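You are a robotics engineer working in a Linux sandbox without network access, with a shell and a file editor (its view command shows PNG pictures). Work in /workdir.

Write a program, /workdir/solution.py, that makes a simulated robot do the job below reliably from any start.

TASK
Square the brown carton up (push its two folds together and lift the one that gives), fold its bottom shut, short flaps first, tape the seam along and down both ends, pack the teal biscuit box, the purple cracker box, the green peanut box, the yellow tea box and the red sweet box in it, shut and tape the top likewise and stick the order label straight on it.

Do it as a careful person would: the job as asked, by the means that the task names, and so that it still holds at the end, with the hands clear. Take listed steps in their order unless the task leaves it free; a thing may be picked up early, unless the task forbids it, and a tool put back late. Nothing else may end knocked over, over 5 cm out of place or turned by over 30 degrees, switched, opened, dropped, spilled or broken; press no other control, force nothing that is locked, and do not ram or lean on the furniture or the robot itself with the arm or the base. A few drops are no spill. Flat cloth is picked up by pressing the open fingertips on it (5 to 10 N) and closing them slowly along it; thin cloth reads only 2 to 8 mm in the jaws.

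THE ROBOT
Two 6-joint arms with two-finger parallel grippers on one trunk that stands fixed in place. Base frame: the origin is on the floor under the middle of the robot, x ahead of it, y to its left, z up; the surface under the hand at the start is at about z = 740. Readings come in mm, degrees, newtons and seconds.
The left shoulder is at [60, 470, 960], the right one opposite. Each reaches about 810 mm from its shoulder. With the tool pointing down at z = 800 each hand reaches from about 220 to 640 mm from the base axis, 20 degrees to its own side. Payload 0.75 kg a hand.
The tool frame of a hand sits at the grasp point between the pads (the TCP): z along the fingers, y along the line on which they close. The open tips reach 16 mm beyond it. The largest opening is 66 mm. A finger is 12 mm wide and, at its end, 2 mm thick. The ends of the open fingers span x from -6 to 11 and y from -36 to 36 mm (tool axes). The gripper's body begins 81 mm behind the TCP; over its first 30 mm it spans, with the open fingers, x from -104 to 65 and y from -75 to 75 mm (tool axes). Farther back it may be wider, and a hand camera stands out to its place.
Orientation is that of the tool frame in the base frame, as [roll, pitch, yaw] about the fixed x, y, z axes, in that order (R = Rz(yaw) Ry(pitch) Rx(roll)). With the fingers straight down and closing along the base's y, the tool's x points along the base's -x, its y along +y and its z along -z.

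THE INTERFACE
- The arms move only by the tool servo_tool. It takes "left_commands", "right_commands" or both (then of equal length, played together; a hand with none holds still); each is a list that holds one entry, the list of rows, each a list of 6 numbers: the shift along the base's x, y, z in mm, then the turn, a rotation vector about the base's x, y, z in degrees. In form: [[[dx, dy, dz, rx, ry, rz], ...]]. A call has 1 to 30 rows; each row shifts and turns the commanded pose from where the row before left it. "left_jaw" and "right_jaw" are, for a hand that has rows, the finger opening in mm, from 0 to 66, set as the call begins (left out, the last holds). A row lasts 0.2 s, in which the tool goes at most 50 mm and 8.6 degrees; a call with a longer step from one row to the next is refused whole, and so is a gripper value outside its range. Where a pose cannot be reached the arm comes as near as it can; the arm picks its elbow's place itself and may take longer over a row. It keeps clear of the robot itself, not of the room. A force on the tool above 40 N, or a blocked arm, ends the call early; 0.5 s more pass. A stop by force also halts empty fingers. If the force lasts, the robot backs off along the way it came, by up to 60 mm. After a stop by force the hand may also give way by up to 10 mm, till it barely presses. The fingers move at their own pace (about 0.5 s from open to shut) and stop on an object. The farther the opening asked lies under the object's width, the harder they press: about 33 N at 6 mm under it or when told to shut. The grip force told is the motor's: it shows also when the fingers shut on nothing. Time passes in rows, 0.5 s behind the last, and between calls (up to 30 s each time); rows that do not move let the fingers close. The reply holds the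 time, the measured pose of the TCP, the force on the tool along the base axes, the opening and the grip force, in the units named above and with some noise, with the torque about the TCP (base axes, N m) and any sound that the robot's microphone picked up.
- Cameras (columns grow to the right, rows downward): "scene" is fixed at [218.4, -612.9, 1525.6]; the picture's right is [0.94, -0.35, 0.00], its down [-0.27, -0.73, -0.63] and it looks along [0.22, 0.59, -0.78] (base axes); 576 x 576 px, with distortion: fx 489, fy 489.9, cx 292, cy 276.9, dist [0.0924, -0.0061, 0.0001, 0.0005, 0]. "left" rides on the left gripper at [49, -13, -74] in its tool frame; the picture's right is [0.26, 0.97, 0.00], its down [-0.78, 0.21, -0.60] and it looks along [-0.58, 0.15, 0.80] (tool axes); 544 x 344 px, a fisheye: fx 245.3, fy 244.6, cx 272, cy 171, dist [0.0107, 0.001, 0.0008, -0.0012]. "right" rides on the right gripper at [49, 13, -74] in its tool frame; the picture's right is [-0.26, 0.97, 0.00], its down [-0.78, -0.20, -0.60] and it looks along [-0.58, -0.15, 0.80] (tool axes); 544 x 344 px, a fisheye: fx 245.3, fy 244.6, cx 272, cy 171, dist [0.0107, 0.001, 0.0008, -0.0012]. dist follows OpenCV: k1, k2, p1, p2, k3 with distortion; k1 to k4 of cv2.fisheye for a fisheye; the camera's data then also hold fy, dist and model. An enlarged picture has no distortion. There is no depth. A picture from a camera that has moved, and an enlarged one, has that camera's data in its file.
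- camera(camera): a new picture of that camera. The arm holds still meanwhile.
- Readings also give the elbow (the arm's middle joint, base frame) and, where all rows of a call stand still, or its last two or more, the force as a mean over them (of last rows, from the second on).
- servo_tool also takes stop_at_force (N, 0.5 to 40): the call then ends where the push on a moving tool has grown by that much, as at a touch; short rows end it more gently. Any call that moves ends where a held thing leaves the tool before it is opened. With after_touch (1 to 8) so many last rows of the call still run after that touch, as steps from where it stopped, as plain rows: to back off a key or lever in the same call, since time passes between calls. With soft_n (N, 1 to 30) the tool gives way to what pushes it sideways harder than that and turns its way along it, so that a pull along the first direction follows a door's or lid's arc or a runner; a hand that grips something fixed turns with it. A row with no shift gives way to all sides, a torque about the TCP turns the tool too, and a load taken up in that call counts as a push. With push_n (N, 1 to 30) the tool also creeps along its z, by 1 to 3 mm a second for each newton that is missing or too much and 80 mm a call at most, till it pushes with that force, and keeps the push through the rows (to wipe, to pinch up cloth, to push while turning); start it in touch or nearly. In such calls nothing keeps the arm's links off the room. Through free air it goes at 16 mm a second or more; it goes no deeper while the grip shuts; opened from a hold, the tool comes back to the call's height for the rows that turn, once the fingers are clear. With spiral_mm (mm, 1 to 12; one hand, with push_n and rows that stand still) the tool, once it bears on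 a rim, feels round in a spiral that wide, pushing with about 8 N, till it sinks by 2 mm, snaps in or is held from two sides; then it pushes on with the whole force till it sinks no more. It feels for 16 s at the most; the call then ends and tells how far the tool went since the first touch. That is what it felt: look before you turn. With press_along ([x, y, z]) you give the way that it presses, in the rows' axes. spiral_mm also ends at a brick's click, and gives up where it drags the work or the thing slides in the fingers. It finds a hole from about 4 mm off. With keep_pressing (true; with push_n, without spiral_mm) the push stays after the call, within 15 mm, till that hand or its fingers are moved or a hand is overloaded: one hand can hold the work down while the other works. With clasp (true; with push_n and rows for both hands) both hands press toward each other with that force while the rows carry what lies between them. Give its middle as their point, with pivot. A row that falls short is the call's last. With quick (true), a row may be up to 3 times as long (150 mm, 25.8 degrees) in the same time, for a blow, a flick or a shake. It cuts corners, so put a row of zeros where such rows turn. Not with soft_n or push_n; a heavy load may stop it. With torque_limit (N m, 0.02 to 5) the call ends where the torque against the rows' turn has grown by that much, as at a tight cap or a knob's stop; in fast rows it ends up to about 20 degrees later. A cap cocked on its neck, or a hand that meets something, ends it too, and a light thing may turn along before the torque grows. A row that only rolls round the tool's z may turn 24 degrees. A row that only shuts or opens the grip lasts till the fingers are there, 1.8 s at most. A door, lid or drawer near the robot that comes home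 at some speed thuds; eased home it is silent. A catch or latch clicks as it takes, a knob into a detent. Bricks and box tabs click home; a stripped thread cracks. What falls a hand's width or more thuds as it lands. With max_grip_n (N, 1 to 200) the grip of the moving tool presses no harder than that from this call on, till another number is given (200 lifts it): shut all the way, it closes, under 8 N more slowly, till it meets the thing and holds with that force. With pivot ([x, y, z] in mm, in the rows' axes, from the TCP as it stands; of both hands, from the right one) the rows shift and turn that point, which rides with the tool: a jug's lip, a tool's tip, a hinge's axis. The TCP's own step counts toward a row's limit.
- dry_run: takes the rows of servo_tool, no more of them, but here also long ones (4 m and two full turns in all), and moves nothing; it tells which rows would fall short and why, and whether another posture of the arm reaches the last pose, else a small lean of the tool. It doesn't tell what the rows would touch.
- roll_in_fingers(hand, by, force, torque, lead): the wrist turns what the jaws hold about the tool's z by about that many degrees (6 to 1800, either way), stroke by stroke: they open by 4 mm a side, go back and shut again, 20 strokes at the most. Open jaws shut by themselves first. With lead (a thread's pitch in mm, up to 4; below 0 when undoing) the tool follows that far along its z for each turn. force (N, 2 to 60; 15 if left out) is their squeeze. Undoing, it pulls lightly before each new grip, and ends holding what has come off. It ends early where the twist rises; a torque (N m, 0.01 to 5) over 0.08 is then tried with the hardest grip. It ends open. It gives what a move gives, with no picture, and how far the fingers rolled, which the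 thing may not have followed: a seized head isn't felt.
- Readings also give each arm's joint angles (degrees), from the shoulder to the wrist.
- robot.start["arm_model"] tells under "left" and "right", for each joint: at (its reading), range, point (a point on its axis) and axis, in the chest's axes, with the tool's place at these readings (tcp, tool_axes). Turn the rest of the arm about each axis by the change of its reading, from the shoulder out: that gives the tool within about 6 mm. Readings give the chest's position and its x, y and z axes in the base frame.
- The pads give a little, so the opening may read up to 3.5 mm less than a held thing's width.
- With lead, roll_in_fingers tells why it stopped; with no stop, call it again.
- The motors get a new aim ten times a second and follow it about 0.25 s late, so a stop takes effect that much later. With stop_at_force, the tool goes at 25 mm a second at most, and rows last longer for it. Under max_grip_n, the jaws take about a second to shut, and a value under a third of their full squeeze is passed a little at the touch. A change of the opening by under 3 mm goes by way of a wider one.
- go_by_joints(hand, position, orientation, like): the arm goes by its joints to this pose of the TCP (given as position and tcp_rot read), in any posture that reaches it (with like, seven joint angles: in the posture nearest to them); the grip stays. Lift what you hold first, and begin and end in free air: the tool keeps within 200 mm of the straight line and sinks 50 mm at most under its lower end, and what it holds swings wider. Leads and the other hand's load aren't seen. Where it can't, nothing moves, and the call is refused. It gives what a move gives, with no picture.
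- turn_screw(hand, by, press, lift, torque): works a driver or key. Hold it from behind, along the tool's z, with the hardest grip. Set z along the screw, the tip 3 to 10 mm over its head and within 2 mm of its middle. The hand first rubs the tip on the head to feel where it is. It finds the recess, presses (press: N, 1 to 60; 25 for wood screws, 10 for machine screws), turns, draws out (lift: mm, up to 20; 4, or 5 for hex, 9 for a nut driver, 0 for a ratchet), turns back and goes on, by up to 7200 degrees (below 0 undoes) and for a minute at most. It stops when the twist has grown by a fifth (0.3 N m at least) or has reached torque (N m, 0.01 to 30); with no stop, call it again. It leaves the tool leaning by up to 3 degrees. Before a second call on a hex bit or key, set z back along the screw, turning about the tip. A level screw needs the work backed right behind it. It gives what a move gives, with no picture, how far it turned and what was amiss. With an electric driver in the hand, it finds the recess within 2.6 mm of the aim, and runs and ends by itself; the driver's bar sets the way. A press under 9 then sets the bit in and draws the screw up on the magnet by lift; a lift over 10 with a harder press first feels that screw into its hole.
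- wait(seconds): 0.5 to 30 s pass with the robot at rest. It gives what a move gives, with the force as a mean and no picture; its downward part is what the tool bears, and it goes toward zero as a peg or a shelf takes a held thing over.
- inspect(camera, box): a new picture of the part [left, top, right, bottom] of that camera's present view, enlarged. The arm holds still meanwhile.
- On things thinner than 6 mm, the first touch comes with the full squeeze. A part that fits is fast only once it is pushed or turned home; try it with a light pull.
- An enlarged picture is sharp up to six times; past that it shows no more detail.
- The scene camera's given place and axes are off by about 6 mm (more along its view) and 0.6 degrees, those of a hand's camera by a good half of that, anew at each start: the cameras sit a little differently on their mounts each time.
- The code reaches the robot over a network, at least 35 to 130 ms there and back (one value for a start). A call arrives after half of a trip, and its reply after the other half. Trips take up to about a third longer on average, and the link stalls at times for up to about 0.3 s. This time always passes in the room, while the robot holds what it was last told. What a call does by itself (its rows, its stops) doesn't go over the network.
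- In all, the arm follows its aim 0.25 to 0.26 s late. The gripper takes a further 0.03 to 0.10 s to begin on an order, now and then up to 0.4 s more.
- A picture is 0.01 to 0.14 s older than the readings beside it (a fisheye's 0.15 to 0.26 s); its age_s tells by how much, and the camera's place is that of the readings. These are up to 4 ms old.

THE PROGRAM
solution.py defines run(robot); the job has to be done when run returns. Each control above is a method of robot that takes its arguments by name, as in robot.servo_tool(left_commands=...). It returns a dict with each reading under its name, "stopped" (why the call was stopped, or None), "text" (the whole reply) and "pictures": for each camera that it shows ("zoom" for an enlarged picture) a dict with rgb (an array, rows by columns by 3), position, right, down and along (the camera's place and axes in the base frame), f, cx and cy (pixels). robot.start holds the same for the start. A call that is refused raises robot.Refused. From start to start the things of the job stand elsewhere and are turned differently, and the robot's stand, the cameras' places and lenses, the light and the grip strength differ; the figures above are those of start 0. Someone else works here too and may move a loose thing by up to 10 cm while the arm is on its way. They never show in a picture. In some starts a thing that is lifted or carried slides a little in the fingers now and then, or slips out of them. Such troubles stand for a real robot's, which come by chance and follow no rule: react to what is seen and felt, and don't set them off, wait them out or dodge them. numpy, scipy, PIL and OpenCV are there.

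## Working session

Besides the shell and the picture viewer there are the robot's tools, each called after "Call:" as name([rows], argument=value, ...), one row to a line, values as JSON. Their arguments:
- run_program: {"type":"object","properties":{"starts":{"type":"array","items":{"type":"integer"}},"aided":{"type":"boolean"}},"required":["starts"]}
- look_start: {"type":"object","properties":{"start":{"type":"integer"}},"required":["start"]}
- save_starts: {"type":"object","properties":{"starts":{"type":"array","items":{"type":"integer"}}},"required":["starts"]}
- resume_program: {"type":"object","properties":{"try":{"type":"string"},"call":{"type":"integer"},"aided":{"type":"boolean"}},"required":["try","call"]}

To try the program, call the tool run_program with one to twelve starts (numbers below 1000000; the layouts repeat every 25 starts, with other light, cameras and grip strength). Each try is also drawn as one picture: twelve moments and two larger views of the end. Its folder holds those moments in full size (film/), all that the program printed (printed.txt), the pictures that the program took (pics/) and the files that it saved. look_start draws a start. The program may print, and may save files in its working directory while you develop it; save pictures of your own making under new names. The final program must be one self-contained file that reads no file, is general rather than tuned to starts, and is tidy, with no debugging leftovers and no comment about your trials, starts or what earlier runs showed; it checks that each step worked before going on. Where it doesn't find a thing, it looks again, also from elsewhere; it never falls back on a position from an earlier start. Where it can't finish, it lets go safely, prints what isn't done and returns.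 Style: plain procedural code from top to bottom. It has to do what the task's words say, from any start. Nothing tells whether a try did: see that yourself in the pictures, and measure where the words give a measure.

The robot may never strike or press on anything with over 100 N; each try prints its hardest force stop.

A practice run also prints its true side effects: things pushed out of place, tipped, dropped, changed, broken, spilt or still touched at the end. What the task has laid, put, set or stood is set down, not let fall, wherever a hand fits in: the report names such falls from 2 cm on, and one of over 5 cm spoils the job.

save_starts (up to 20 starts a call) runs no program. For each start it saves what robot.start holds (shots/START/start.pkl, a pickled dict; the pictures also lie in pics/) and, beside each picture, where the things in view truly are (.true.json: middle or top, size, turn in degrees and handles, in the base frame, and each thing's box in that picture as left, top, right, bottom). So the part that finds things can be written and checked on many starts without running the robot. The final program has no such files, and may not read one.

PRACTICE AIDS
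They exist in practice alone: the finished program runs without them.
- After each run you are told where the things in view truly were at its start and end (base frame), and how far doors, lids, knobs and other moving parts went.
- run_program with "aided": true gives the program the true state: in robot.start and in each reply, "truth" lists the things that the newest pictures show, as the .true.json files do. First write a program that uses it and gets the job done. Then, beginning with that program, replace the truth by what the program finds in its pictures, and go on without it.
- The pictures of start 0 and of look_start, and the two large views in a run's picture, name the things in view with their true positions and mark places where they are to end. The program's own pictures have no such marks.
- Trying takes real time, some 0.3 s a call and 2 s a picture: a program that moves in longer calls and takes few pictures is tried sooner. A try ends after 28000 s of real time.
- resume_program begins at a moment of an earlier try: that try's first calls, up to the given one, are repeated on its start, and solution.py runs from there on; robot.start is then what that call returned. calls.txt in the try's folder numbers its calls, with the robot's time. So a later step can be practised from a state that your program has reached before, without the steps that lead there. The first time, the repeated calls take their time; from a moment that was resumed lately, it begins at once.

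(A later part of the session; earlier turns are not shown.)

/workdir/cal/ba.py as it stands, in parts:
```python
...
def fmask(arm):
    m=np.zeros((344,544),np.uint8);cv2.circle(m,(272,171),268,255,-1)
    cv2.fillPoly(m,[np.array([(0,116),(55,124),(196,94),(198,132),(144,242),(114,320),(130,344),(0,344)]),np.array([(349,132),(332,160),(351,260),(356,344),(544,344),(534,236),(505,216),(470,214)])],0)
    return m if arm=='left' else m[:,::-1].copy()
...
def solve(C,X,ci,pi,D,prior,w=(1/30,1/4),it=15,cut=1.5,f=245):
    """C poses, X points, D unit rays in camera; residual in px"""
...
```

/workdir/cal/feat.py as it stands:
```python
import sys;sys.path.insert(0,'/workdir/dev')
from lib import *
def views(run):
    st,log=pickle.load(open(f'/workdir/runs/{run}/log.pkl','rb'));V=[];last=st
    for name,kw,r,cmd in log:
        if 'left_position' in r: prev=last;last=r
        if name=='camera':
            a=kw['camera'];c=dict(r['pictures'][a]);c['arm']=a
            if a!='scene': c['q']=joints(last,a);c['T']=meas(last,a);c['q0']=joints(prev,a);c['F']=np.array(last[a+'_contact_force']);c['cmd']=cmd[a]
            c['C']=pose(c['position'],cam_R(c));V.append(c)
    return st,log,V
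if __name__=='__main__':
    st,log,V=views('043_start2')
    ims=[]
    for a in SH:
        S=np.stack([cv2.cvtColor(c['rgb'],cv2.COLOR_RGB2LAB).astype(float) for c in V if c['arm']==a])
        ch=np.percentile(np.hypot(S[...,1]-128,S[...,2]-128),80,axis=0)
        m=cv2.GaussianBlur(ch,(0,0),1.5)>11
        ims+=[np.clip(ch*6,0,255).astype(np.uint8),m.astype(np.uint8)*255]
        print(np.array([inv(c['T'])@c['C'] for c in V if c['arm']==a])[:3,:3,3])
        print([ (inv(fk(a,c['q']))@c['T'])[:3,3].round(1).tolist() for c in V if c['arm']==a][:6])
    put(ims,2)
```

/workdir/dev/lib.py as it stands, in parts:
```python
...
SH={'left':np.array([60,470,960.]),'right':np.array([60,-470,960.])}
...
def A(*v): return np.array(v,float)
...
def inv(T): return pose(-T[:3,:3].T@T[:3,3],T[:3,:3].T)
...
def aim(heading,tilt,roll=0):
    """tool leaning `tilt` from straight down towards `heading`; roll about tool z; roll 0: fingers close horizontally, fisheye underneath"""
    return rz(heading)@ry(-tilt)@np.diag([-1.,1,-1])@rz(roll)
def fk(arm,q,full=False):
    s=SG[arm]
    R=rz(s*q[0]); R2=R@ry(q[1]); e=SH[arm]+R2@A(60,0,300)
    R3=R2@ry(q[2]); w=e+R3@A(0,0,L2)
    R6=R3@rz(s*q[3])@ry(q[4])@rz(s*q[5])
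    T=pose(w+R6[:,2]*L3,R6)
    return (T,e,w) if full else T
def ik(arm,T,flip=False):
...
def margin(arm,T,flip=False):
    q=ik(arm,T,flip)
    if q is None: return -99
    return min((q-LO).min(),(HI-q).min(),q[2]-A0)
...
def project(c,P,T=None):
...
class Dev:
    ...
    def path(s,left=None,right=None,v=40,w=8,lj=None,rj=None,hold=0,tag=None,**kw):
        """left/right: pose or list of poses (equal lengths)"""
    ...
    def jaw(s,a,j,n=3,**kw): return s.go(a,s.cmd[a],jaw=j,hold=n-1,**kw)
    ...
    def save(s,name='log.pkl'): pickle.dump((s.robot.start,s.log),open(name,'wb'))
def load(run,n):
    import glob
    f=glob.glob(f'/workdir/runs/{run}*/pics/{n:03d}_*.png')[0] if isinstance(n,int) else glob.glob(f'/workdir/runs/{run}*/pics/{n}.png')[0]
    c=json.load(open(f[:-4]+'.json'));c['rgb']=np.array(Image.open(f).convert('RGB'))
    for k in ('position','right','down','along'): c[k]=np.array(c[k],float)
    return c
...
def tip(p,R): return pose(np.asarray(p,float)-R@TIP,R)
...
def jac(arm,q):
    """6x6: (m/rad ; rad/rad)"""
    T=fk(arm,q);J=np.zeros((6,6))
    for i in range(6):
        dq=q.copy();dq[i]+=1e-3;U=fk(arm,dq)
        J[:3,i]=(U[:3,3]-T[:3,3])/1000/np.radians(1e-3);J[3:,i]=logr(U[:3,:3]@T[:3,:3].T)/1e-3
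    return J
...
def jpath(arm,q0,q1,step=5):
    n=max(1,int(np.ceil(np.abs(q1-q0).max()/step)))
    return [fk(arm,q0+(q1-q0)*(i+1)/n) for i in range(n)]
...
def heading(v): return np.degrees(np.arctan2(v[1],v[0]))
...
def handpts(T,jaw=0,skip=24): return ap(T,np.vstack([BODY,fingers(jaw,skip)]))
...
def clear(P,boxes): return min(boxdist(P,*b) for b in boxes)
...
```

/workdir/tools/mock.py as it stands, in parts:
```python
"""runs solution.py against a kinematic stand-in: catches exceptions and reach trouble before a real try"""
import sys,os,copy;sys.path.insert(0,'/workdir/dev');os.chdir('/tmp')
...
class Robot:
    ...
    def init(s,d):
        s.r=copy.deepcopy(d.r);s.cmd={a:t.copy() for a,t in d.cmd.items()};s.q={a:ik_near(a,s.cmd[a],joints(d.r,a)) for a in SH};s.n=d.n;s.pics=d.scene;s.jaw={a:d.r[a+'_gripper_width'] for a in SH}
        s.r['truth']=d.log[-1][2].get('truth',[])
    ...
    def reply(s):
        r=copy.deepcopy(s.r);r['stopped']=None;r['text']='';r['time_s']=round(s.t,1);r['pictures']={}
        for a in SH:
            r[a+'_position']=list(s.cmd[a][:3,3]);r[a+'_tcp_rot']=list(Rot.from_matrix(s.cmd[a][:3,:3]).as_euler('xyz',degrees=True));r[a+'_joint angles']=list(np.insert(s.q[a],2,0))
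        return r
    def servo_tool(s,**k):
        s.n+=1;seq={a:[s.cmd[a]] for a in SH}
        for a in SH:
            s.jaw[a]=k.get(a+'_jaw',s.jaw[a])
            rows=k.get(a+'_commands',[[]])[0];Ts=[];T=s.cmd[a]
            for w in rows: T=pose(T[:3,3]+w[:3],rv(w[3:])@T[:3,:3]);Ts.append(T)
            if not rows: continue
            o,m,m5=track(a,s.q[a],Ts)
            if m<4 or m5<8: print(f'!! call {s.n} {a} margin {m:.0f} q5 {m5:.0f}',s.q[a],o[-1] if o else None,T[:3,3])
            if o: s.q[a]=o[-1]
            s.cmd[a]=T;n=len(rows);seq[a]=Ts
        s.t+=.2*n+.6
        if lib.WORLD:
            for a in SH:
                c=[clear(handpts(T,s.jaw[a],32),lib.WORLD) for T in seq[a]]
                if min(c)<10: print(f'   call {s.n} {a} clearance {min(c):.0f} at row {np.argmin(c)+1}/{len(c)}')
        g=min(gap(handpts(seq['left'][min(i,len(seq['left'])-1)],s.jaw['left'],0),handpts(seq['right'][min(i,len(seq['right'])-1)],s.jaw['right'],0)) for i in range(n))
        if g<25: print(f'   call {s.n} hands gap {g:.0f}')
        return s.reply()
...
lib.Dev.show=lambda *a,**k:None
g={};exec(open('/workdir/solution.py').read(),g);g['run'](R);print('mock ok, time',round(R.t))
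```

View /workdir/view/m.png

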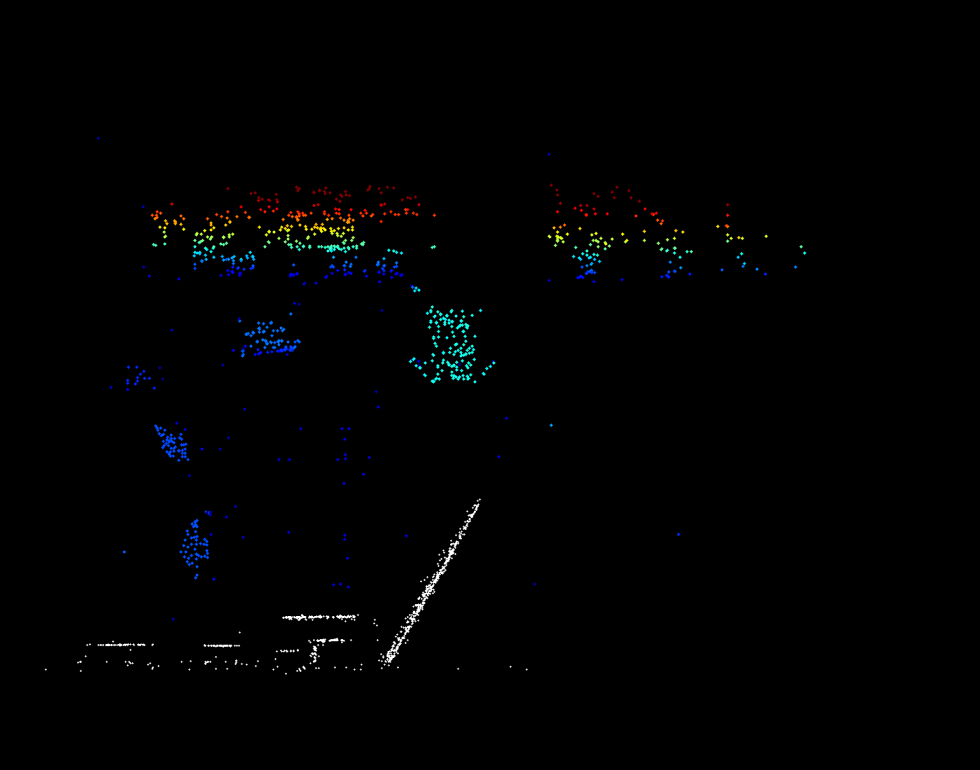

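```bash
cd /workdir; cat > cal/pick.py <<'EOF'
import sys;sys.path.insert(0,'/workdir/dev');sys.path.insert(0,'/workdir/cal')
from lib import *
from feat import views
from ba import fmask
st,log,V=views('043_start2')
cam={a:[c for c in V if c['arm']==a][0] for a in SH};M={a:inv(cam[a]['T'])@cam[a]['C'] for a in SH};FM={a:fmask(a) for a in SH}
rng=np.random.default_rng(0)
poster=np.array([(810+.5*s,y,850+.87*s) for s in np.linspace(-100,120,5) for y in np.arange(-650,250,60)])
table=np.array([(x,y,760) for x in np.arange(320,720,60) for y in np.arange(-550,330,60)])
def seen(a,T,P):
    C=T@M[a];uv=project(cam[a],P,C);ok=(uv[:,0]>0)&(uv[:,0]<543)&(uv[:,1]>0)&(uv[:,1]<343)&(np.linalg.norm(P-C[:3,3],axis=1)<620)
    ok[ok]=FM[a][uv[ok,1].astype(int),uv[ok,0].astype(int)]>0;return ok
cand=[]
while len(cand)<500:
    a='right';p=A(rng.uniform(280,560),rng.uniform(-420,-130),rng.uniform(910,1040))
    T=tip(p,aim(heading(p-SH[a])+rng.uniform(-90,90),rng.uniform(0,70),rng.uniform(-140,140)))
    if margin(a,T)<14: continue
    q=ik(a,T).round();T=fk(a,q)
    if abs(q[3])>90 or q[4]<20 or q[2]<40 or handpts(T,66,0)[:,1].max()>-70: continue
    s=seen(a,T,poster).sum();t=seen(a,T,table).sum()
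    if s>=14 and t>=30: cand.append(q)
def J(a,q):
    T=fk(a,q);C=T@M[a];j=np.zeros((6,31));k=7+12*(a=='right');Jq=jac(a,q)
    w=Jq[3:];v=Jq[:3]*1000+np.cross(w.T,C[:3,3]-T[:3,3]).T
    j[:3,k:k+6]=v*np.pi/180;j[3:,k:k+6]=w
    j[:3,k+6:k+9]=C[:3,:3];j[3:,k+9:k+12]=C[:3,:3]
    r=C[:3,3]-A(500,0,800);j[:3,:3]=np.eye(3);j[3:,3:6]=np.eye(3);j[:3,3:6]=np.cross(np.eye(3),r).T*np.pi/180;j[:3,6]=r/100
    return j/A(.6,.6,.6,.11,.11,.11)[:,None]
I=[sum(J(a,q).T@J(a,q) for a in SH) for q in cand]
P0=np.diag(1/np.r_[50,50,.7,.15,.15,5,5,np.tile(np.r_[.8,.8,.8,2.5,2.5,2.5,2,2,2,.25,.25,.25],2)]**2)
test=[]
for a in SH:
    for _ in range(200):
        p=A(rng.uniform(300,600),rng.uniform(-350,100) if a=='right' else rng.uniform(-150,300),rng.uniform(750,950));T=tip(p,aim(heading(p-SH[a])+rng.uniform(-70,70),rng.uniform(0,70),rng.uniform(-90,90)))
        if margin(a,T)<5: continue
        j=np.zeros((3,31));k=7+12*(a=='right');j[:,k:k+6]=jac(a,ik(a,T))[:3]*1000*np.pi/180
        r=p-A(500,0,800);j[:3,:3]=np.eye(3);j[:3,3:6]=np.cross(np.eye(3),r).T*np.pi/180;j[:3,6]=r/100;test.append(j)
Q=sum(j.T@j for j in test)/len(test)
cost=lambda sel:np.sqrt(np.trace(Q@np.linalg.inv(P0+sum(I[k] for k in sel))))
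import itertools
for N in (5,7):
    sel=list(range(N))
    for _ in range(3):
        for i in range(N): sel[i]=min((k for k in range(len(cand)) if k not in sel[:i]+sel[i+1:]),key=lambda k:cost(sel[:i]+[k]+sel[i+1:]))
    q0=A(55,15,75,0,90,55)
    sel=min(itertools.permutations(sel),key=lambda s:np.abs(np.diff([q0]+[cand[k] for k in s],axis=0)).max(1).sum())
    print(N,cost(sel))
    for k in sel:
        T=fk('right',cand[k]);print(cand[k].astype(int).tolist(),T[:3,3],[ (seen(a,fk(a,cand[k]),poster).sum(),seen(a,fk(a,cand[k]),table).sum()) for a in SH],'zmin',min(handpts(U,66,0)[:,2].min() for U in jpath('right',q0,cand[k])).round(),'ymax',max(handpts(U,66,0)[:,1].max() for U in jpath('right',q0,cand[k])).round());q0=cand[k]
EOF
time timeout 500 python3 cal/pick.py | sed 's/np.int64//g'
```

```text
5 0.6812722651471733
[79, 9, 124, -77, 73, 161] [ 307.3 -172.7  971.1] [((9), (13)), ((17), (42))] zmin 932.0 ymax -39.0
[-15, -2, 128, 84, 51, 116] [ 471.2 -420.4  998.6] [((9), (39)), ((15), (51))] zmin 847.0 ymax -102.0
[27, 34, 72, 32, 82, -8] [ 445.8 -155.8  923.6] [((16), (49)), ((14), (50))] zmin 891.0 ymax -116.0
[10, 49, 55, 58, 89, -122] [ 557.1 -210.4  935.4] [((24), (41)), ((25), (51))] zmin 890.0 ymax -119.0
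[48, 26, 92, -76, 56, -130] [ 534.1 -183.5  974.7] [((9), (18)), ((31), (43))] zmin 835.0 ymax -88.0
7 0.5676991782513033
[29, 34, 60, 0, 86, 91] [ 512.  -219.5  954.5] [((5), (18)), ((19), (39))] zmin 939.0 ymax -42.0
[79, 9, 124, -77, 73, 161] [ 307.3 -172.7  971.1] [((9), (13)), ((17), (42))] zmin 919.0 ymax -62.0
[56, -7, 141, -53, 79, 38] [ 292.8 -404.8  945.3] [((1), (17)), ((15), (41))] zmin 907.0 ymax -93.0
[67, -4, 126, -80, 66, -12] [ 360.4 -222.2 1034.6] [((16), (43)), ((28), (57))] zmin 914.0 ymax -112.0
[10, 41, 66, 59, 88, -140] [ 528.2 -213.7  959. ] [((12), (36)), ((14), (41))] zmin 876.0 ymax -114.0
[10, 49, 55, 58, 89, -122] [ 557.1 -210.4  935.4] [((24), (41)), ((25), (51))] zmin 912.0 ymax -181.0
[-19, -19, 148, 75, 54, -38] [ 353.9 -406.2  968. ] [((4), (21)), ((37), (43))] zmin 926.0 ymax -197.0
real	0m2.830s
user	0m2.881s
sys	0m0.080s
```

```bash
cd /workdir; mkdir -p src exp; cat > src/00_base.py <<'EOF'
"""Erects a carton, tapes its bottom, packs five boxes, tapes its top and labels it.

Units are mm, degrees and newtons. A pose is a 4x4 matrix in the base frame.
"""
import itertools
import math
from types import SimpleNamespace

import cv2
import numpy as np
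from scipy.sparse import coo_matrix
from scipy.sparse.csgraph import connected_components
from scipy.spatial import cKDTree
from scipy.spatial.transform import Rotation

TABLE = 740.0
ARMS = ("left", "right")
MIRROR = {"left": -1.0, "right": 1.0}
SHOULDER = {"left": np.array([60.0, 470, 960]), "right": np.array([60.0, -470, 960])}
UPPER_ARM, FOREARM, HAND, ELBOW_OFFSET = 305.94, 300.0, 199.7, 11.31
JOINT_LOW = np.array([-175, -104, ELBOW_OFFSET, -175, -105, -175.0])
JOINT_HIGH = np.array([175, 70, 178, 175, 112, 175.0])
STIFFNESS = np.array([62, 220, 230, 60, 100, 20.0])  # N m per radian
SAG = np.array([0, 0, 0, 0, 0, 0.0])  # degrees per N m of the arm's own weight
FRICTION = np.array([0, 0, 0, 0, 0, 0.0])  # degrees of lag
LOAD_FRICTION = np.array([0, 0, 0, 0, 0, 0.0])  # degrees of lag per N m
FINGERTIP = np.array([2.5, 0, 16])
UP = np.array([0, 0, 1.0])

S = SimpleNamespace()  # what the program knows about the robot and the things


class Trouble(Exception):
    """A step did not work out."""


# ---------------------------------------------------------------- geometry

def vec(*values):
    return np.array(values, float)


def unit(v):
    v = np.asarray(v, float)
    return v / np.linalg.norm(v, axis=-1, keepdims=True)


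def norm(v):
    return np.linalg.norm(v, axis=-1)


def sin(angle):
    return math.sin(math.radians(angle))


def cos(angle):
    return math.cos(math.radians(angle))


def wrap(angle, period=360):
    return (angle + period / 2) % period - period / 2


def heading(v):
    return math.degrees(math.atan2(v[1], v[0]))


def rx(a):
    return np.array([[1, 0, 0], [0, cos(a), -sin(a)], [0, sin(a), cos(a)]])


def ry(a):
    return np.array([[cos(a), 0, sin(a)], [0, 1, 0], [-sin(a), 0, cos(a)]])


def rz(a):
    return np.array([[cos(a), -sin(a), 0], [sin(a), cos(a), 0], [0, 0, 1]])


def rotation(rotvec):
    return cv2.Rodrigues(np.radians(np.asarray(rotvec, float)))[0]


def rotvec(R):
    return Rotation.from_matrix(R).as_rotvec(degrees=True)


def pose(p=(0, 0, 0), R=np.eye(3)):
    T = np.eye(4)
    T[:3, :3], T[:3, 3] = R, p
    return T


def inverse(T):
    return pose(-T[:3, :3].T @ T[:3, 3], T[:3, :3].T)


def apply(T, points):
    return np.asarray(points, float) @ T[:3, :3].T + T[:3, 3]


def shifted(T, v):
    return pose(T[:3, 3] + v, T[:3, :3])


def about(point, R):
    """The turn R about a point."""
    return pose(point - R @ np.asarray(point, float), R)


def frame(z, y):
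    x = unit(np.cross(y, z))
    return np.column_stack([x, np.cross(unit(z), x), unit(z)])


def difference(T0, T1):
    return np.r_[T1[:3, 3] - T0[:3, 3], rotvec(T1[:3, :3] @ T0[:3, :3].T)]


def stepped(T, step):
    return pose(T[:3, 3] + step[:3], rotation(step[3:]) @ T[:3, :3])


def aim(towards, tilt, roll=0):
    """Fingers leaning by tilt from straight down; at roll 0 they close level, camera underneath."""
    return rz(towards) @ ry(-tilt) @ np.diag([-1.0, 1, -1]) @ rz(roll)


def tip(point, R):
    """The tool pose that has the middle between the fingertips at this point."""
    return pose(point - R @ FINGERTIP, R)


# ---------------------------------------------------------------- kinematics

def chain(arm, q):
    """The tool pose, and a point on each joint's axis with that axis."""
    s = MIRROR[arm]
    R1 = rz(s * q[0])
    R2 = R1 @ ry(q[1])
    R3 = R2 @ ry(q[2])
    R4 = R3 @ rz(s * q[3])
    R6 = R4 @ ry(q[4]) @ rz(s * q[5])
    elbow = SHOULDER[arm] + R2 @ vec(60, 0, 300)
    wrist = elbow + R3[:, 2] * FOREARM
    points = np.array([SHOULDER[arm], SHOULDER[arm], elbow, wrist, wrist, wrist])
    axes = np.array([s * UP, R1[:, 1], R1[:, 1], s * R3[:, 2], R4[:, 1], s * R6[:, 2]])
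    return pose(wrist + R6[:, 2] * HAND, R6), points, axes


def forward(arm, q):
    return chain(arm, q)[0]


def solutions(arm, T):
    """The joint angles for a tool pose, with the wrist bent either way."""
    s = MIRROR[arm]
    w = T[:3, 3] - T[:3, 2] * HAND - SHOULDER[arm]
    c = (w @ w - UPPER_ARM ** 2 - FOREARM ** 2) / (2 * UPPER_ARM * FOREARM)
    if abs(c) > 1:
        return []
    bend = math.degrees(math.acos(c))
    lean = heading((w[2], math.hypot(w[0], w[1]))) - heading((UPPER_ARM + FOREARM * c, FOREARM * sin(bend)))
    M = (rz(heading(w)) @ ry(lean + bend)).T @ T[:3, :3]
    q4, q6 = heading(M[:, 2]), heading((-M[2, 0], M[2, 1]))
    q5 = math.degrees(math.acos(min(1, max(-1, M[2, 2]))))
    base = (s * heading(w), lean - ELBOW_OFFSET, bend + ELBOW_OFFSET)
    return [vec(*base, s * q4, q5, s * q6), vec(*base, s * wrap(q4 + 180), -q5, s * wrap(q6 + 180))]


def nearest(arm, T, q):
    """The joint angles for a tool pose that follow on from q, or None."""
    options = [q + wrap(k - q) for k in solutions(arm, T)]
    return min(options, key=lambda k: np.abs(k - q).sum(), default=None)


def margin(q):
    """How far the joints are from their limits."""
    return min((q - JOINT_LOW).min(), (JOINT_HIGH - q).min())


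def torques(arm, q, force, at=None):
    """The joint torques (N m) with which the hand presses with this force."""
    T, points, axes = chain(arm, q)
    lever = (T[:3, 3] if at is None else at) - points
    return (np.cross(lever, force) * axes).sum(1) / 1000


def weight_torques(arm, q):
    T, points, axes = chain(arm, q)
    shoulder, elbow, wrist = points[1:4]
    masses = ((7.8, shoulder + 0.7 * (elbow - shoulder), 2), (7.4, elbow + 0.55 * (wrist - elbow), 3),
              (7.6, apply(T, (-7, 0, -104)), 6))
    return sum((np.cross(at - points, UP * newtons) * axes).sum(1) * (np.arange(6) < joints)
               for newtons, at, joints in masses) / 1000
EOF
cat > src/10_robot.py <<'EOF'


# ---------------------------------------------------------------- moving the soft arms

def call(name, **arguments):
    reply = getattr(S.robot, name)(**arguments)
    if "left_position" in reply:
        S.reading = reply
    return reply


def read_pose(arm):
    R = Rotation.from_euler("xyz", S.reading[arm + "_tcp_rot"], degrees=True).as_matrix()
    return pose(S.reading[arm + "_position"], R)


def read_joints(arm):
    return np.delete(np.array(S.reading[arm + "_joint angles"], float), 2)


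def where(arm):
    """Where the tool truly is."""
    q = read_joints(arm)
    return forward(arm, q + S.offset[arm]) @ inverse(forward(arm, q)) @ read_pose(arm)


def goal(arm):
    """Where the tool was last sent, without the lead that makes it press."""
    return forward(arm, S.q[arm])


def opening(arm):
    return S.reading[arm + "_gripper_width"]


def felt(arm):
    return np.array(S.reading[arm + "_contact_force"], float)


def restart_from_reading(arm):
    S.command[arm] = read_pose(arm)
    S.q[arm] = read_joints(arm) + S.offset[arm]
    S.force[arm] = np.zeros(3)
    S.trim[arm] = np.zeros(6)


def take_over(robot):
    """Sets both arms' commands to known poses."""
    S.robot, S.reading = robot, robot.start
    S.offset, S.mount, S.trim, S.slack = ({arm: np.zeros(6) for arm in ARMS} for _ in range(4))
    S.command, S.q, S.force = {}, {}, {}
    S.scene_error = np.zeros(6)
    for arm in ARMS:
        restart_from_reading(arm)
        call("go_by_joints", hand=arm, position=S.command[arm][:3, 3].tolist(),
             orientation=Rotation.from_matrix(S.command[arm][:3, :3]).as_euler("xyz", degrees=True).tolist(),
             like=list(S.reading[arm + "_joint angles"]))


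def pressing(target, force):
    """A waypoint at which the hand presses on the work with this force."""
    return target, np.asarray(force, float)


def spell_out(starts, paths, speed, turn):
    """Rows of (joint angles, force) for each arm. Poses are joined by straight lines, joint angles evenly."""
    rows = {arm: [starts[arm]] for arm in paths}
    for k in range(max(map(len, paths.values()))):
        legs, count = {}, 1
        for arm, path in paths.items():
            point = path[min(k, len(path) - 1)]
            target, force = point if isinstance(point, tuple) else (point, np.zeros(3))
            q0, force0 = rows[arm][-1]
            T0 = forward(arm, q0)
            if target.ndim == 1:
                way = [forward(arm, q0 + (target - q0) * t) for t in np.linspace(0, 1, 9)]
                steps = 8 * np.array([difference(a, b) for a, b in zip(way, way[1:])])
                size = max(norm(steps[:, :3]).max() / speed, norm(steps[:, 3:]).max() / turn,
                           np.abs(target - q0).max() / (1.5 * turn))
                step = target - q0
            else:
                step = difference(T0, target)
                size = max(norm(step[:3]) / speed, norm(step[3:]) / turn)
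            count = max(count, math.ceil(size - 1e-6), math.ceil(norm(force - force0) / 6))
            legs[arm] = target.ndim, q0, T0, step, force0, force
        for arm, (kind, q0, T0, step, force0, force) in legs.items():
            for t in np.arange(1, count + 1) / count:
                q = q0 + step * t if kind == 1 else nearest(arm, stepped(T0, step * t), rows[arm][-1][0])
                if q is None:
                    raise Trouble(f"the {arm} arm does not reach")
                rows[arm].append((q, force0 + (force - force0) * t))
    return rows


def servo_pose(arm, q, force, slack):
    """The command that brings the arm to q against its weight, its friction and the work."""
    weight, work = weight_torques(arm, q), torques(arm, q, force)
    lead = SAG * weight + np.degrees(work / STIFFNESS) + (FRICTION + LOAD_FRICTION * np.abs(weight)) * slack
    return forward(arm, q - S.offset[arm] + S.trim[arm] + lead)


def move(left=None, right=None, speed=36, turn=7, jaws=None, hold=0, **limits):
    """Runs the arms through their waypoints together. Tells why it was stopped, if it was."""
    paths = {arm: path if isinstance(path, list) else [path]
             for arm, path in zip(ARMS, (left, right)) if path is not None}
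    rows = spell_out({arm: (S.q[arm], S.force[arm]) for arm in paths}, paths, speed, turn)
    plan, last = [], {arm: (S.command[arm], S.slack[arm]) for arm in paths}
    for k in range(1, len(next(iter(rows.values())))):
        now = {}
        for arm in paths:
            q, force = rows[arm][k]
            slack = np.clip(last[arm][1] + (q - rows[arm][k - 1][0]) / 0.25, -1, 1)
            now[arm] = servo_pose(arm, q, force, slack), slack
        steps = {arm: difference(last[arm][0], now[arm][0]) for arm in paths}
        parts = max(1, *(math.ceil(max(norm(s[:3]) / 49, norm(s[3:]) / 8.5)) for s in steps.values()))
        plan += [{arm: (steps[arm] / parts, *now[arm], *rows[arm][k]) for arm in paths}] * parts
        last = now
    plan += [{arm: (np.zeros(6), *plan[-1][arm][1:]) for arm in paths}] * hold
    for first in range(0, len(plan), 30):
        batch = plan[first:first + 30]
        arguments = {arm + "_commands": [[row[arm][0].tolist() for row in batch]] for arm in paths}
        arguments.update({arm + "_jaw": float(width) for arm, width in (jaws or {}).items()})
        for arm in paths:
            for row in batch:
                S.command[arm] = stepped(S.command[arm], row[arm][0])
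            S.slack[arm], S.q[arm], S.force[arm] = batch[-1][arm][2:]
        reply = call("servo_tool", **arguments, **limits)
        if reply["stopped"] or "out of reach" in reply["text"]:
            for arm in paths:
                restart_from_reading(arm)
            return reply["stopped"] or "out of reach"
    return None


def go(arm, path, jaw=None, **options):
    return move(**{arm: path}, jaws=None if jaw is None else {arm: jaw}, **options)
EOF
cat > src/20_calib.py <<'EOF'


# ---------------------------------------------------------------- cameras and their calibration

SURVEY = np.array([[29, 32, 60, 0, 86, 91], [79, 9, 124, -77, 73, 161], [56, -9, 141, -53, 79, 38],
                   [67, -4, 126, -80, 66, -12], [27, 29, 72, 32, 82, -8], [10, 37, 66, 59, 88, -140],
                   [-19, -21, 148, 75, 54, -38]], float)
PARK = vec(5, -48, 136, 0, 72, 0)
TEXTURED_PLANES = ((pose((0, 0, 770)), (250, 760, -700, 420)),
                   (pose((810, 0, 850), frame((-0.87, 0, 0.49), (0, 1, 0))), (-130, 160, -900, 400)))
OPEN_FINGERS = ([(0, 116), (55, 124), (196, 94), (198, 132), (144, 242), (114, 320), (130, 344), (0, 344)],
                [(349, 132), (332, 160), (351, 260), (356, 344), (544, 344), (534, 236), (505, 216), (470, 214)])


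def true_camera(view, offset, mount, scene_error):
    if view.camera == "scene":
        return stepped(view.given, scene_error)
    arm = view.camera
    local = inverse(forward(arm, view.q)) @ view.given
    return forward(arm, view.q + offset[arm]) @ stepped(local, mount[arm])


def as_view(camera, picture):
    u, _, vt = np.linalg.svd(np.column_stack([picture[k] for k in ("right", "down", "along")]))
    view = SimpleNamespace(camera=camera, rgb=np.ascontiguousarray(picture["rgb"]),
                           given=pose(picture["position"], u @ vt), model=picture.get("model"),
                           dist=picture.get("dist"), centre=vec(picture["cx"], picture["cy"]),
                           focal=vec(picture["f"], picture.get("fy", picture["f"])),
                           q=None if camera == "scene" else read_joints(camera))
    view.pose = true_camera(view, S.offset, S.mount, S.scene_error)
    view.free = np.ones(view.rgb.shape[:2], np.uint8)
    if view.model == "fisheye":
        free = cv2.circle(0 * view.free, (272, 171), 266, 1, -1)
        cv2.fillPoly(free, [np.array(finger) for finger in OPEN_FINGERS], 0)
        view.free = free if camera == "left" else free[:, ::-1].copy()
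    return view


def look(camera):
    return as_view(camera, call("camera", camera=camera)["pictures"][camera])


def distortion(view, r):
    """The factor by which the lens stretches the radius r."""
    if not view.model:
        return 1 + 0 * r
    k = view.dist if view.model == "fisheye" else (view.dist[0], view.dist[1], view.dist[4], 0)
    r2 = r * r
    return 1 + r2 * (k[0] + r2 * (k[1] + r2 * (k[2] + r2 * k[3])))


def project(view, points):
    """Picture coordinates; pixel (0, 0) has its middle at (0, 0)."""
    p = (np.asarray(points, float) - view.pose[:3, 3]) @ view.pose[:3, :3]
    across = np.hypot(p[..., 0], p[..., 1]) + 1e-9
    r = np.minimum(np.arctan2(across, p[..., 2]), 1.5)
    if view.model != "fisheye":
        r = np.tan(np.minimum(r, 1.1))
    return p[..., :2] * (r * distortion(view, r) / across)[..., None] * view.focal + view.centre - 0.5


def local_rays(view, pixels):
    p = (np.asarray(pixels, float) + 0.5 - view.centre) / view.focal
    seen = r = norm(p) + 1e-9
    for _ in range(6):
        r = seen / distortion(view, r)
    angle = r if view.model == "fisheye" else np.arctan(r)
    return np.concatenate([p * (np.sin(angle) / seen)[..., None], np.cos(angle)[..., None]], -1)


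def rays(view, pixels):
    return local_rays(view, pixels) @ view.pose[:3, :3].T


def sample(image, pixels, smooth=cv2.INTER_LINEAR):
    """The image's values at these places; zero outside it."""
    flat = pixels.reshape(-1, 2).astype(np.float32)
    padded = np.vstack([flat, np.zeros((1024 - len(flat) % 1024, 2), np.float32)]).reshape(-1, 1024, 2)
    values = cv2.remap(image, padded, None, smooth).reshape(-1, *image.shape[2:])
    return values[:len(flat)].reshape(*pixels.shape[:-1], *image.shape[2:])


def plane_features(view, plane, extent, step=1.2):
    """Keypoints of the picture as it would look from straight above the plane."""
    x, y = np.meshgrid(np.arange(extent[0], extent[1], step), np.arange(extent[3], extent[2], -step))
    points = apply(plane, np.dstack([x, y, 0 * x]))
    pixels = project(view, points)
    flat = sample(cv2.cvtColor(view.rgb, cv2.COLOR_RGB2GRAY), pixels, cv2.INTER_CUBIC)
    usable = sample(view.free, pixels, cv2.INTER_NEAREST) * (unit(view.pose[:3, 3] - points) @ plane[:3, 2] > 0.3)
    sift = cv2.SIFT_create(1200, contrastThreshold=0.02)
    keys, marks = sift.detectAndCompute(flat, cv2.erode(usable, np.ones((7, 7))))
    if marks is None:
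        keys, marks = [], np.zeros((0, 128), np.float32)
    at = (np.array([k.pt for k in keys]).reshape(-1, 2) - 0.25) * step
    points = apply(plane, np.column_stack([extent[0] + at[:, 0], extent[3] - at[:, 1], 0 * at[:, 0]]))
    return SimpleNamespace(points=points, rays=local_rays(view, project(view, points)),
                           marks=np.sqrt(marks / marks.sum(1, keepdims=True)), turns=vec(*[k.angle for k in keys]))


def matched_points(views, features, strict):
    """Points seen in three or more views: for each sighting its view, its point's number, its ray and its place."""
    first = np.cumsum([0] + [len(f.points) for f in features])
    links = [np.zeros((0, 2), int)]
    for (i, a), (j, b) in itertools.combinations(enumerate(features), 2):
        if min(len(a.points), len(b.points)) < 5:
            continue
        alike = a.marks @ b.marks.T
        alike[norm(a.points[:, None] - b.points) > (60 if strict else 130)] = 0
        alike[np.abs(wrap(a.turns[:, None] - b.turns)) > 25] = 0
        if strict:
            A, B = views[i].pose, views[j].pose
            planes = unit(np.cross(A[:3, 3] - B[:3, 3], a.rays @ A[:3, :3].T))
            alike[np.abs(planes @ B[:3, :3] @ b.rays.T) > 0.015] = 0
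        partner, (second, best) = alike.argmax(1), np.partition(alike, -2, axis=1)[:, -2:].T
        good = (alike.argmax(0)[partner] == np.arange(len(partner))) & (1 - best < 0.5 * (1 - np.maximum(second, 0.8)))
        if good.sum() >= 4:
            links.append(np.column_stack([first[i] + np.flatnonzero(good), first[j] + partner[good]]))
    links = np.vstack(links)
    label = connected_components(coo_matrix((np.ones(len(links)), links.T), shape=(first[-1],) * 2), False)[1]
    kept = np.flatnonzero(np.bincount(label)[label] >= 3)
    return (np.searchsorted(first, kept, "right") - 1, label[kept],
            np.vstack([f.rays for f in features])[kept], np.vstack([f.points for f in features])[kept])


def adjust(views, bundle, heights=None):
    """Fits joint offsets, camera mounts and points to the sightings. Returns the sightings' errors in pixels."""
    def cameras(x, among):
        return [true_camera(v, dict(zip(ARMS, (x[:6], x[6:12]))), dict(zip(ARMS, (x[12:18], x[18:24]))), x[24:])
                for v in among]

    spread = np.r_[[1, 1, 1, 3, 3, 3] * 2, [2.5, 2.5, 2.5, 0.3, 0.3, 0.3] * 2, [8, 8, 8, 0.6, 0.6, 0.6]] / 2
    x = np.concatenate([*S.offset.values(), *S.mount.values(), S.scene_error])
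    view_of, point_of, points = bundle.view, bundle.point, bundle.points
    side = unit(np.cross(bundle.rays, (0, 1, 0)))
    sides = np.stack([side, np.cross(bundle.rays, side)], 1) * 245
    for n in range(18):
        poses = np.array(cameras(x, views))
        moves = np.array([[difference(a, b) * 100 for a, b in zip(poses, cameras(x + 0.01 * e, views))]
                          for e in np.eye(30)]).transpose(1, 2, 0)
        axes = np.einsum("nij,nkj->nki", poses[view_of, :3, :3], sides)
        line = points[point_of] - poses[view_of, :3, 3]
        miss = np.einsum("nki,ni->nk", axes, unit(line))
        weight = (1 + (norm(miss) / max(0.7, 20 * 0.6 ** n)) ** 2) ** (-0.5 if n < 7 else -1)
        by_point = (axes - miss[..., None] * unit(line)[:, None]) * (weight / norm(line))[:, None, None]
        by_turn = np.radians(np.cross(axes, unit(line)[:, None])) * weight[:, None, None]
        by_x = np.concatenate([-by_point, by_turn], 2) @ moves[view_of]
        errors = miss * weight[:, None]
        own, mixed = np.tile(np.eye(3) * 1e-5, (len(points), 1, 1)), np.zeros((len(points), 3, 30))
        pull = np.zeros((len(points), 3))
        np.add.at(own, point_of, by_point.transpose(0, 2, 1) @ by_point)
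        np.add.at(mixed, point_of, by_point.transpose(0, 2, 1) @ by_x)
        np.add.at(pull, point_of, np.einsum("nki,nk->ni", by_point, errors))
        if heights is not None:
            known = heights > 0
            own[known, 2, 2] += 0.5
            pull[known, 2] += 0.5 * (points[known, 2] - heights[known])
        own = np.linalg.inv(own)
        flat = by_x.reshape(-1, 30)
        normal = flat.T @ flat + np.diag(spread ** -2.0) - mixed.reshape(-1, 30).T @ (own @ mixed).reshape(-1, 30)
        slope = flat.T @ errors.ravel() + x / spread ** 2 - np.einsum("nij,ni->j", own @ mixed, pull)
        step = -np.linalg.solve(normal, slope)
        x = x + step
        points -= np.einsum("nij,nj->ni", own, pull + mixed @ step)
    S.offset, S.mount, S.scene_error = dict(zip(ARMS, (x[:6], x[6:12]))), dict(zip(ARMS, (x[12:18], x[18:24]))), x[24:]
    for view, T in zip(views, cameras(x, views)):
        view.pose = T
    return norm(miss)


def calibrate(views):
    """Finds the joints' zero errors and the cameras' true places from what the views have in common."""
    features = [[plane_features(view, *plane) for view in views] for plane in TEXTURED_PLANES]
    for strict in (False, True):
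        found = [matched_points(views, of_plane, strict) for of_plane in features]
        labels = np.concatenate([2 * f[1] + k for k, f in enumerate(found)])
        view_of, _, directions, places = (np.concatenate(part) for part in zip(*found))
        point_of = np.unique(labels, return_inverse=True)[1]
        if len(point_of) < 200:
            raise Trouble("the pictures have too little in common to calibrate the arms")
        points = np.array([np.median(places[point_of == k], 0) for k in range(point_of.max() + 1)])
        bundle = SimpleNamespace(view=view_of, point=point_of, rays=directions, points=points)
        bundle.errors = adjust(views, bundle)
    return bundle


def survey():
    """Pictures of the table from both hands in very different postures, and from the fixed camera."""
    views = []
    for q in SURVEY:
        if move(q, q, speed=45, turn=8, jaws=dict.fromkeys(ARMS, 66), hold=1):
            raise Trouble("an arm was stopped while looking round")
        views += [look(arm) for arm in ARMS]
    move(PARK, PARK, speed=45, turn=8)
    return views + [look("scene")]
EOF
cat > dev/tail.py <<'EOF'


# ======== dev tail
import atexit, pickle, glob, copy, sys
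np.set_printoptions(precision=1, suppress=True, linewidth=200)
LOG = []
TRUTH = {}
MOCK = [False]
_call = call
def snapshot(): return copy.deepcopy({k: v for k, v in vars(S).items() if k not in ('robot', 'views', 'bundle')})
def note(r):
    if 'truth' in r:
        TRUTH.clear(); TRUTH.update({t['name'].replace('brown carton ', ''): t for t in r['truth']})
def call(name, **kw):
    r = _call(name, **kw); note(r); LOG.append((name, kw, r, snapshot()))
    if r.get('stopped'): print(f'  [{len(LOG)}] STOP', r['stopped'])
    return r
def save_log():
    if not MOCK[0] and hasattr(S, 'robot'): pickle.dump((FIRST[0] or S.robot.start, LOG), open('log2.pkl', 'wb'))
FIRST = [None]
atexit.register(save_log)
def resume(robot, run, n):
    st, log = pickle.load(open(glob.glob(f'/workdir/runs/{run}*/log2.pkl')[0], 'rb'))
    FIRST[0] = st; LOG[:] = log[:n]; vars(S).update(copy.deepcopy(log[n - 1][3])); S.robot = robot
    for e in LOG: note(e[2])
    if log[n - 1][2].get('stopped'):
        for a in ARMS:
            if a + '_commands' in log[n - 1][1]: restart_from_reading(a)
    if MOCK[0]: robot.sync(S, LOG)
def show(tag='', arms=ARMS, W=np.eye(4)):
    if MOCK[0]: return
    o = f"[{len(LOG)}] {tag}"
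    for a in arms:
        T = where(a); Wi = inverse(W); p = apply(Wi, apply(T, FINGERTIP)); g = apply(Wi, apply(goal(a), FINGERTIP))
        o += f" |{a[0].upper()} {p.round().astype(int)} e{(p - g).round().astype(int)} r{norm(difference(goal(a), T)[3:]):.0f} F{(Wi[:3, :3] @ felt(a)).round().astype(int)} w{opening(a):.0f}"
    for l in S.reading['text'].split('\n'):
        if not l.startswith(('time_s', 'left_', 'right_', 'chest', 'left joints', 'right joints', 'stops so far', 'stopped')) and l.strip(): o += ' >>' + l[:160]
    print(o)
EOF
cat > tools/build.py <<'EOF'
"""build.py [exp file]: solution.py = src/* (+ dev tail + experiment)"""
import sys,glob
src=''.join(open(f).read() for f in sorted(glob.glob('/workdir/src/*.py')))
if len(sys.argv)>1: src+=open('/workdir/dev/tail.py').read()+'\n\n'+open(sys.argv[1]).read()
open('/workdir/solution.py','w').write(src)
EOF
cat > dev/sol.py <<'EOF'
"""from sol import * : the program's functions for offline work"""
import glob as _g
for _f in sorted(_g.glob('/workdir/src/*.py'))+['/workdir/dev/tail.py']: exec(compile(open(_f).read(),_f,'exec'))
MOCK[0]=True
from PIL import Image
import json,time
def put(ims,cols=1,name='/workdir/view/m.png',scale=1):
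    h=max(i.shape[0] for i in ims);w=max(i.shape[1] for i in ims);R=(len(ims)+cols-1)//cols
    M=np.zeros((h*R,w*cols,3),np.uint8)
    for k,i in enumerate(ims):
        if i.ndim==2: i=np.dstack([i]*3)
        M[k//cols*h:k//cols*h+i.shape[0],k%cols*w:k%cols*w+i.shape[1]]=i
    if scale!=1: M=cv2.resize(M,None,fx=scale,fy=scale,interpolation=cv2.INTER_AREA)
    Image.fromarray(M).save(name)
def getlog(run): return pickle.load(open(glob.glob(f'/workdir/runs/{run}*/log2.pkl')[0],'rb'))
def logviews(log,final=None):
    """views of all pictures in a log; final = state whose calibration to use"""
    V=[]
    for n,(name,kw,r,st) in enumerate(log):
        if name in('camera','inspect'):
            vars(S).update(copy.deepcopy(st))
            if final: vars(S).update({k:copy.deepcopy(final[k]) for k in('offset','mount','scene_error')})
            v=as_view(kw['camera'],r['pictures'][kw['camera'] if name=='camera' else 'zoom']);v.n=n+1;v.truth=r.get('truth');v.state=st;V.append(v)
    return V
EOF
cat > exp/survey.py <<'EOF'
import time
def run(robot):
    take_over(robot)
    views = survey()
    t = time.process_time()
    b = calibrate(views)
    print('cpu', round(time.process_time() - t), 'inliers', np.bincount(b.view[b.errors < 1.2]), np.median(b.errors).round(2))
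    print(*S.offset.values(), *S.mount.values(), S.scene_error)
    call('wait', seconds=0.5)
EOF
cat > tools/mock2.py <<'EOF'
"""runs solution.py against a kinematic stand-in"""
import sys,os,copy,pickle;import numpy as np;os.chdir('/tmp')
g={};exec(compile(open('/workdir/solution.py').read(),'/workdir/solution.py','exec'),g);g['MOCK'][0]=True
from types import SimpleNamespace;G=SimpleNamespace(**g);S=G.S
class Robot:
    def __init__(s):
        s.start=pickle.load(open(f'/workdir/shots/{sys.argv[1] if len(sys.argv)>1 else 2}/start.pkl','rb'));s.r=s.start;s.t=0;s.n=0;s.pics=dict(s.start['pictures'])
        s.q={a:np.delete(np.array(s.r[a+'_joint angles']),2) for a in G.ARMS};s.cmd={a:G.forward(a,s.q[a]) for a in G.ARMS};s.jaw={a:66 for a in G.ARMS}
    def sync(s,S,log):
        s.r=S.reading;s.cmd=copy.deepcopy(S.command);s.q={a:G.nearest(a,s.cmd[a],S.q[a]) for a in G.ARMS};s.n=len(log);s.jaw={a:s.r[a+'_gripper_width'] for a in G.ARMS}
    def reply(s):
        r={k:v for k,v in s.r.items() if k not in('truth','pictures')};r['stopped']=None;r['text']='';r['time_s']=round(s.t,1);r['pictures']={}
        for a in G.ARMS:
            q=S.q[a]-S.offset[a];T=G.forward(a,q)
            r[a+'_position']=list(T[:3,3]);r[a+'_tcp_rot']=list(G.Rotation.from_matrix(T[:3,:3]).as_euler('xyz',degrees=True));r[a+'_joint angles']=list(np.insert(q,2,0));r[a+'_gripper_width']=s.jaw[a]
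        return r
    def servo_tool(s,**k):
        s.n+=1;seq={a:[s.q[a]] for a in G.ARMS}
        for a in G.ARMS:
            s.jaw[a]=k.get(a+'_jaw',s.jaw[a]);rows=k.get(a+'_commands',[[]])[0];worst=99;q5=99;jump=0
            for w in rows:
                assert np.linalg.norm(w[:3])<=50 and np.linalg.norm(w[3:])<=8.6
                s.cmd[a]=G.stepped(s.cmd[a],np.array(w));q=G.nearest(a,s.cmd[a],s.q[a])
                if q is None: worst=-99;continue
                jump=max(jump,np.abs(q-s.q[a]).max());s.q[a]=q;worst=min(worst,G.margin(q));q5=min(q5,abs(q[4]));seq[a].append(q)
            if rows: n=len(rows)
            if worst<2 or jump>20: print(f'!! call {s.n} {a} margin {worst:.0f} q5 {q5:.0f} jump {jump:.0f}',s.q[a],s.cmd[a][:3,3])
        s.t+=.2*n+.6
        if 'check_rows' in g: g['check_rows'](s.n,seq,s.jaw)
        return s.reply()
    def go_by_joints(s,hand,position,orientation,like):
        s.n+=1;s.cmd[hand]=G.pose(position,G.Rotation.from_euler('xyz',orientation,degrees=True).as_matrix());s.q[hand]=G.nearest(hand,s.cmd[hand],s.q[hand]);return s.reply()
    def wait(s,seconds): s.n+=1;s.t+=seconds;return s.reply()
    def camera(s,camera,**k): s.n+=1;return {'pictures':{camera:s.pics[camera],'zoom':s.pics[camera]},'stopped':None,'text':''}
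    inspect=camera
R=Robot();g['run'](R);print('mock ok, time',round(R.t),'calls',R.n)
EOF
python3 tools/build.py exp/survey.py; timeout 200 python3 tools/mock2.py 2>&1 | tail -5
cat > /tmp/t.py <<'EOF'
import sys;sys.path.insert(0,'/workdir/dev');sys.path.insert(0,'/workdir/cal')
from sol import *
import feat,lib
for run in ('043_start2','043_start9'):
    st,log,V=feat.views(run)
    S.offset,S.mount=({a:np.zeros(6) for a in ARMS} for _ in range(2));S.scene_error=np.zeros(6)
    views=[]
    for c in V[:1]+V[1:8]+V[25:32]:
        if c['arm']!='scene': S.reading={c['arm']+'_joint angles':np.insert(c['q'],2,0)}
        views.append(as_view(c['arm'],c))
    t=time.time();b=calibrate(views);np.set_printoptions(precision=2)
    print(time.time()-t,np.bincount(b.view[b.errors<1.2]),np.median(b.errors));print(*S.offset.values(),*S.mount.values(),S.scene_error,sep='\n')
q0=vec(55,15,75,0,90,55)
for q in list(SURVEY)+[PARK]:
    P=np.vstack([lib.handpts(U,66,0) for U in lib.jpath('right',q0,q)]);print(P.min(0),P.max(0));q0=q
EOF
timeout 500 python3 /tmp/t.py
```

```text
                                                                                                                                                                 ~~~~~~~^^
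  File "/workdir/tools/mock2.py", line 14, in reply
    q=S.q[a]-S.offset[a];T=G.forward(a,q)
      ~~~^^^
KeyError: 'right'
9.51279354095459 [491 284 324 377 153 175 188 241 239  30 271 204 304 289 169] 0.2901732465871729
[-1.05  0.46 -1.06  4.23 -1.42 -1.34]
[ 0.11 -0.1  -0.03 -2.09 -0.03 -1.41]
[-0.84  0.8   1.05 -0.38  0.1   0.01]
[ 1.31  1.07 -3.17 -0.    0.23 -0.02]
[ 9.03 -2.58  2.66  0.39 -0.49  0.23]
5.936245918273926 [282 156 177 118  61 136  97 182 136  18 177 172 191 189 137] 0.24227237922623193
[ 1.55  0.36 -0.36 -2.89 -3.07 -3.65]
[-0.02  0.2  -0.29 -1.91  0.08  2.4 ]
[ 1.6  -0.44  2.35 -0.05 -0.36  0.04]
[ 0.65 -2.28 -1.97  0.34  0.36  0.05]
[ 5.37 -0.93 -2.33 -0.02  0.41 -0.65]
[ 267.71 -323.37  955.36] [ 584.97  -42.59 1243.22]
[  90.9  -312.13  926.99] [ 567.75  -63.7  1181.94]
[  94.65 -433.42  913.78] [ 347.43  -93.47 1118.03]
[ 144.44 -414.57  919.82] [ 388.48 -112.49 1152.55]
[ 155.23 -293.9   915.66] [ 579.42  -99.34 1167.98]
[ 400.76 -417.14  933.94] [ 620.5  -121.44 1168.13]
[ 200.13 -576.8   938.01] [ 615.99 -195.45 1181.66]
[ 142.01 -570.48  940.91] [ 389.27 -344.22 1239.75]
```

```bash
cd /workdir; python3 - <<'EOF'
import re
p='src/10_robot.py';s=open(p).read()
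s=s.replace("""        restart_from_reading(arm)
        call("go_by_joints\"""","""        restart_from_reading(arm)
    for arm in ARMS:
        call("go_by_joints\"""")
open(p,'w').write(s)
EOF
python3 tools/build.py exp/survey.py; timeout 200 python3 tools/mock2.py 2>&1 | tail -5
```

```text
cpu 18 inliers [ 897 1411  897 1411  897 1411  897 1411  897 1411  897 1411  897 1411  174] 0.0
[ 0.6 -0.  -0.   0.   0.  -0. ] [ 1.  0. -0. -0.  0.  0.] [ 0.  0.  0.  0. -0. -0.] [-0. -0. -0. -0. -0. -0.] [ 2.2  5.1 -1.4  0.9 -0.   0.1]
mock ok, time 28 calls 26
```

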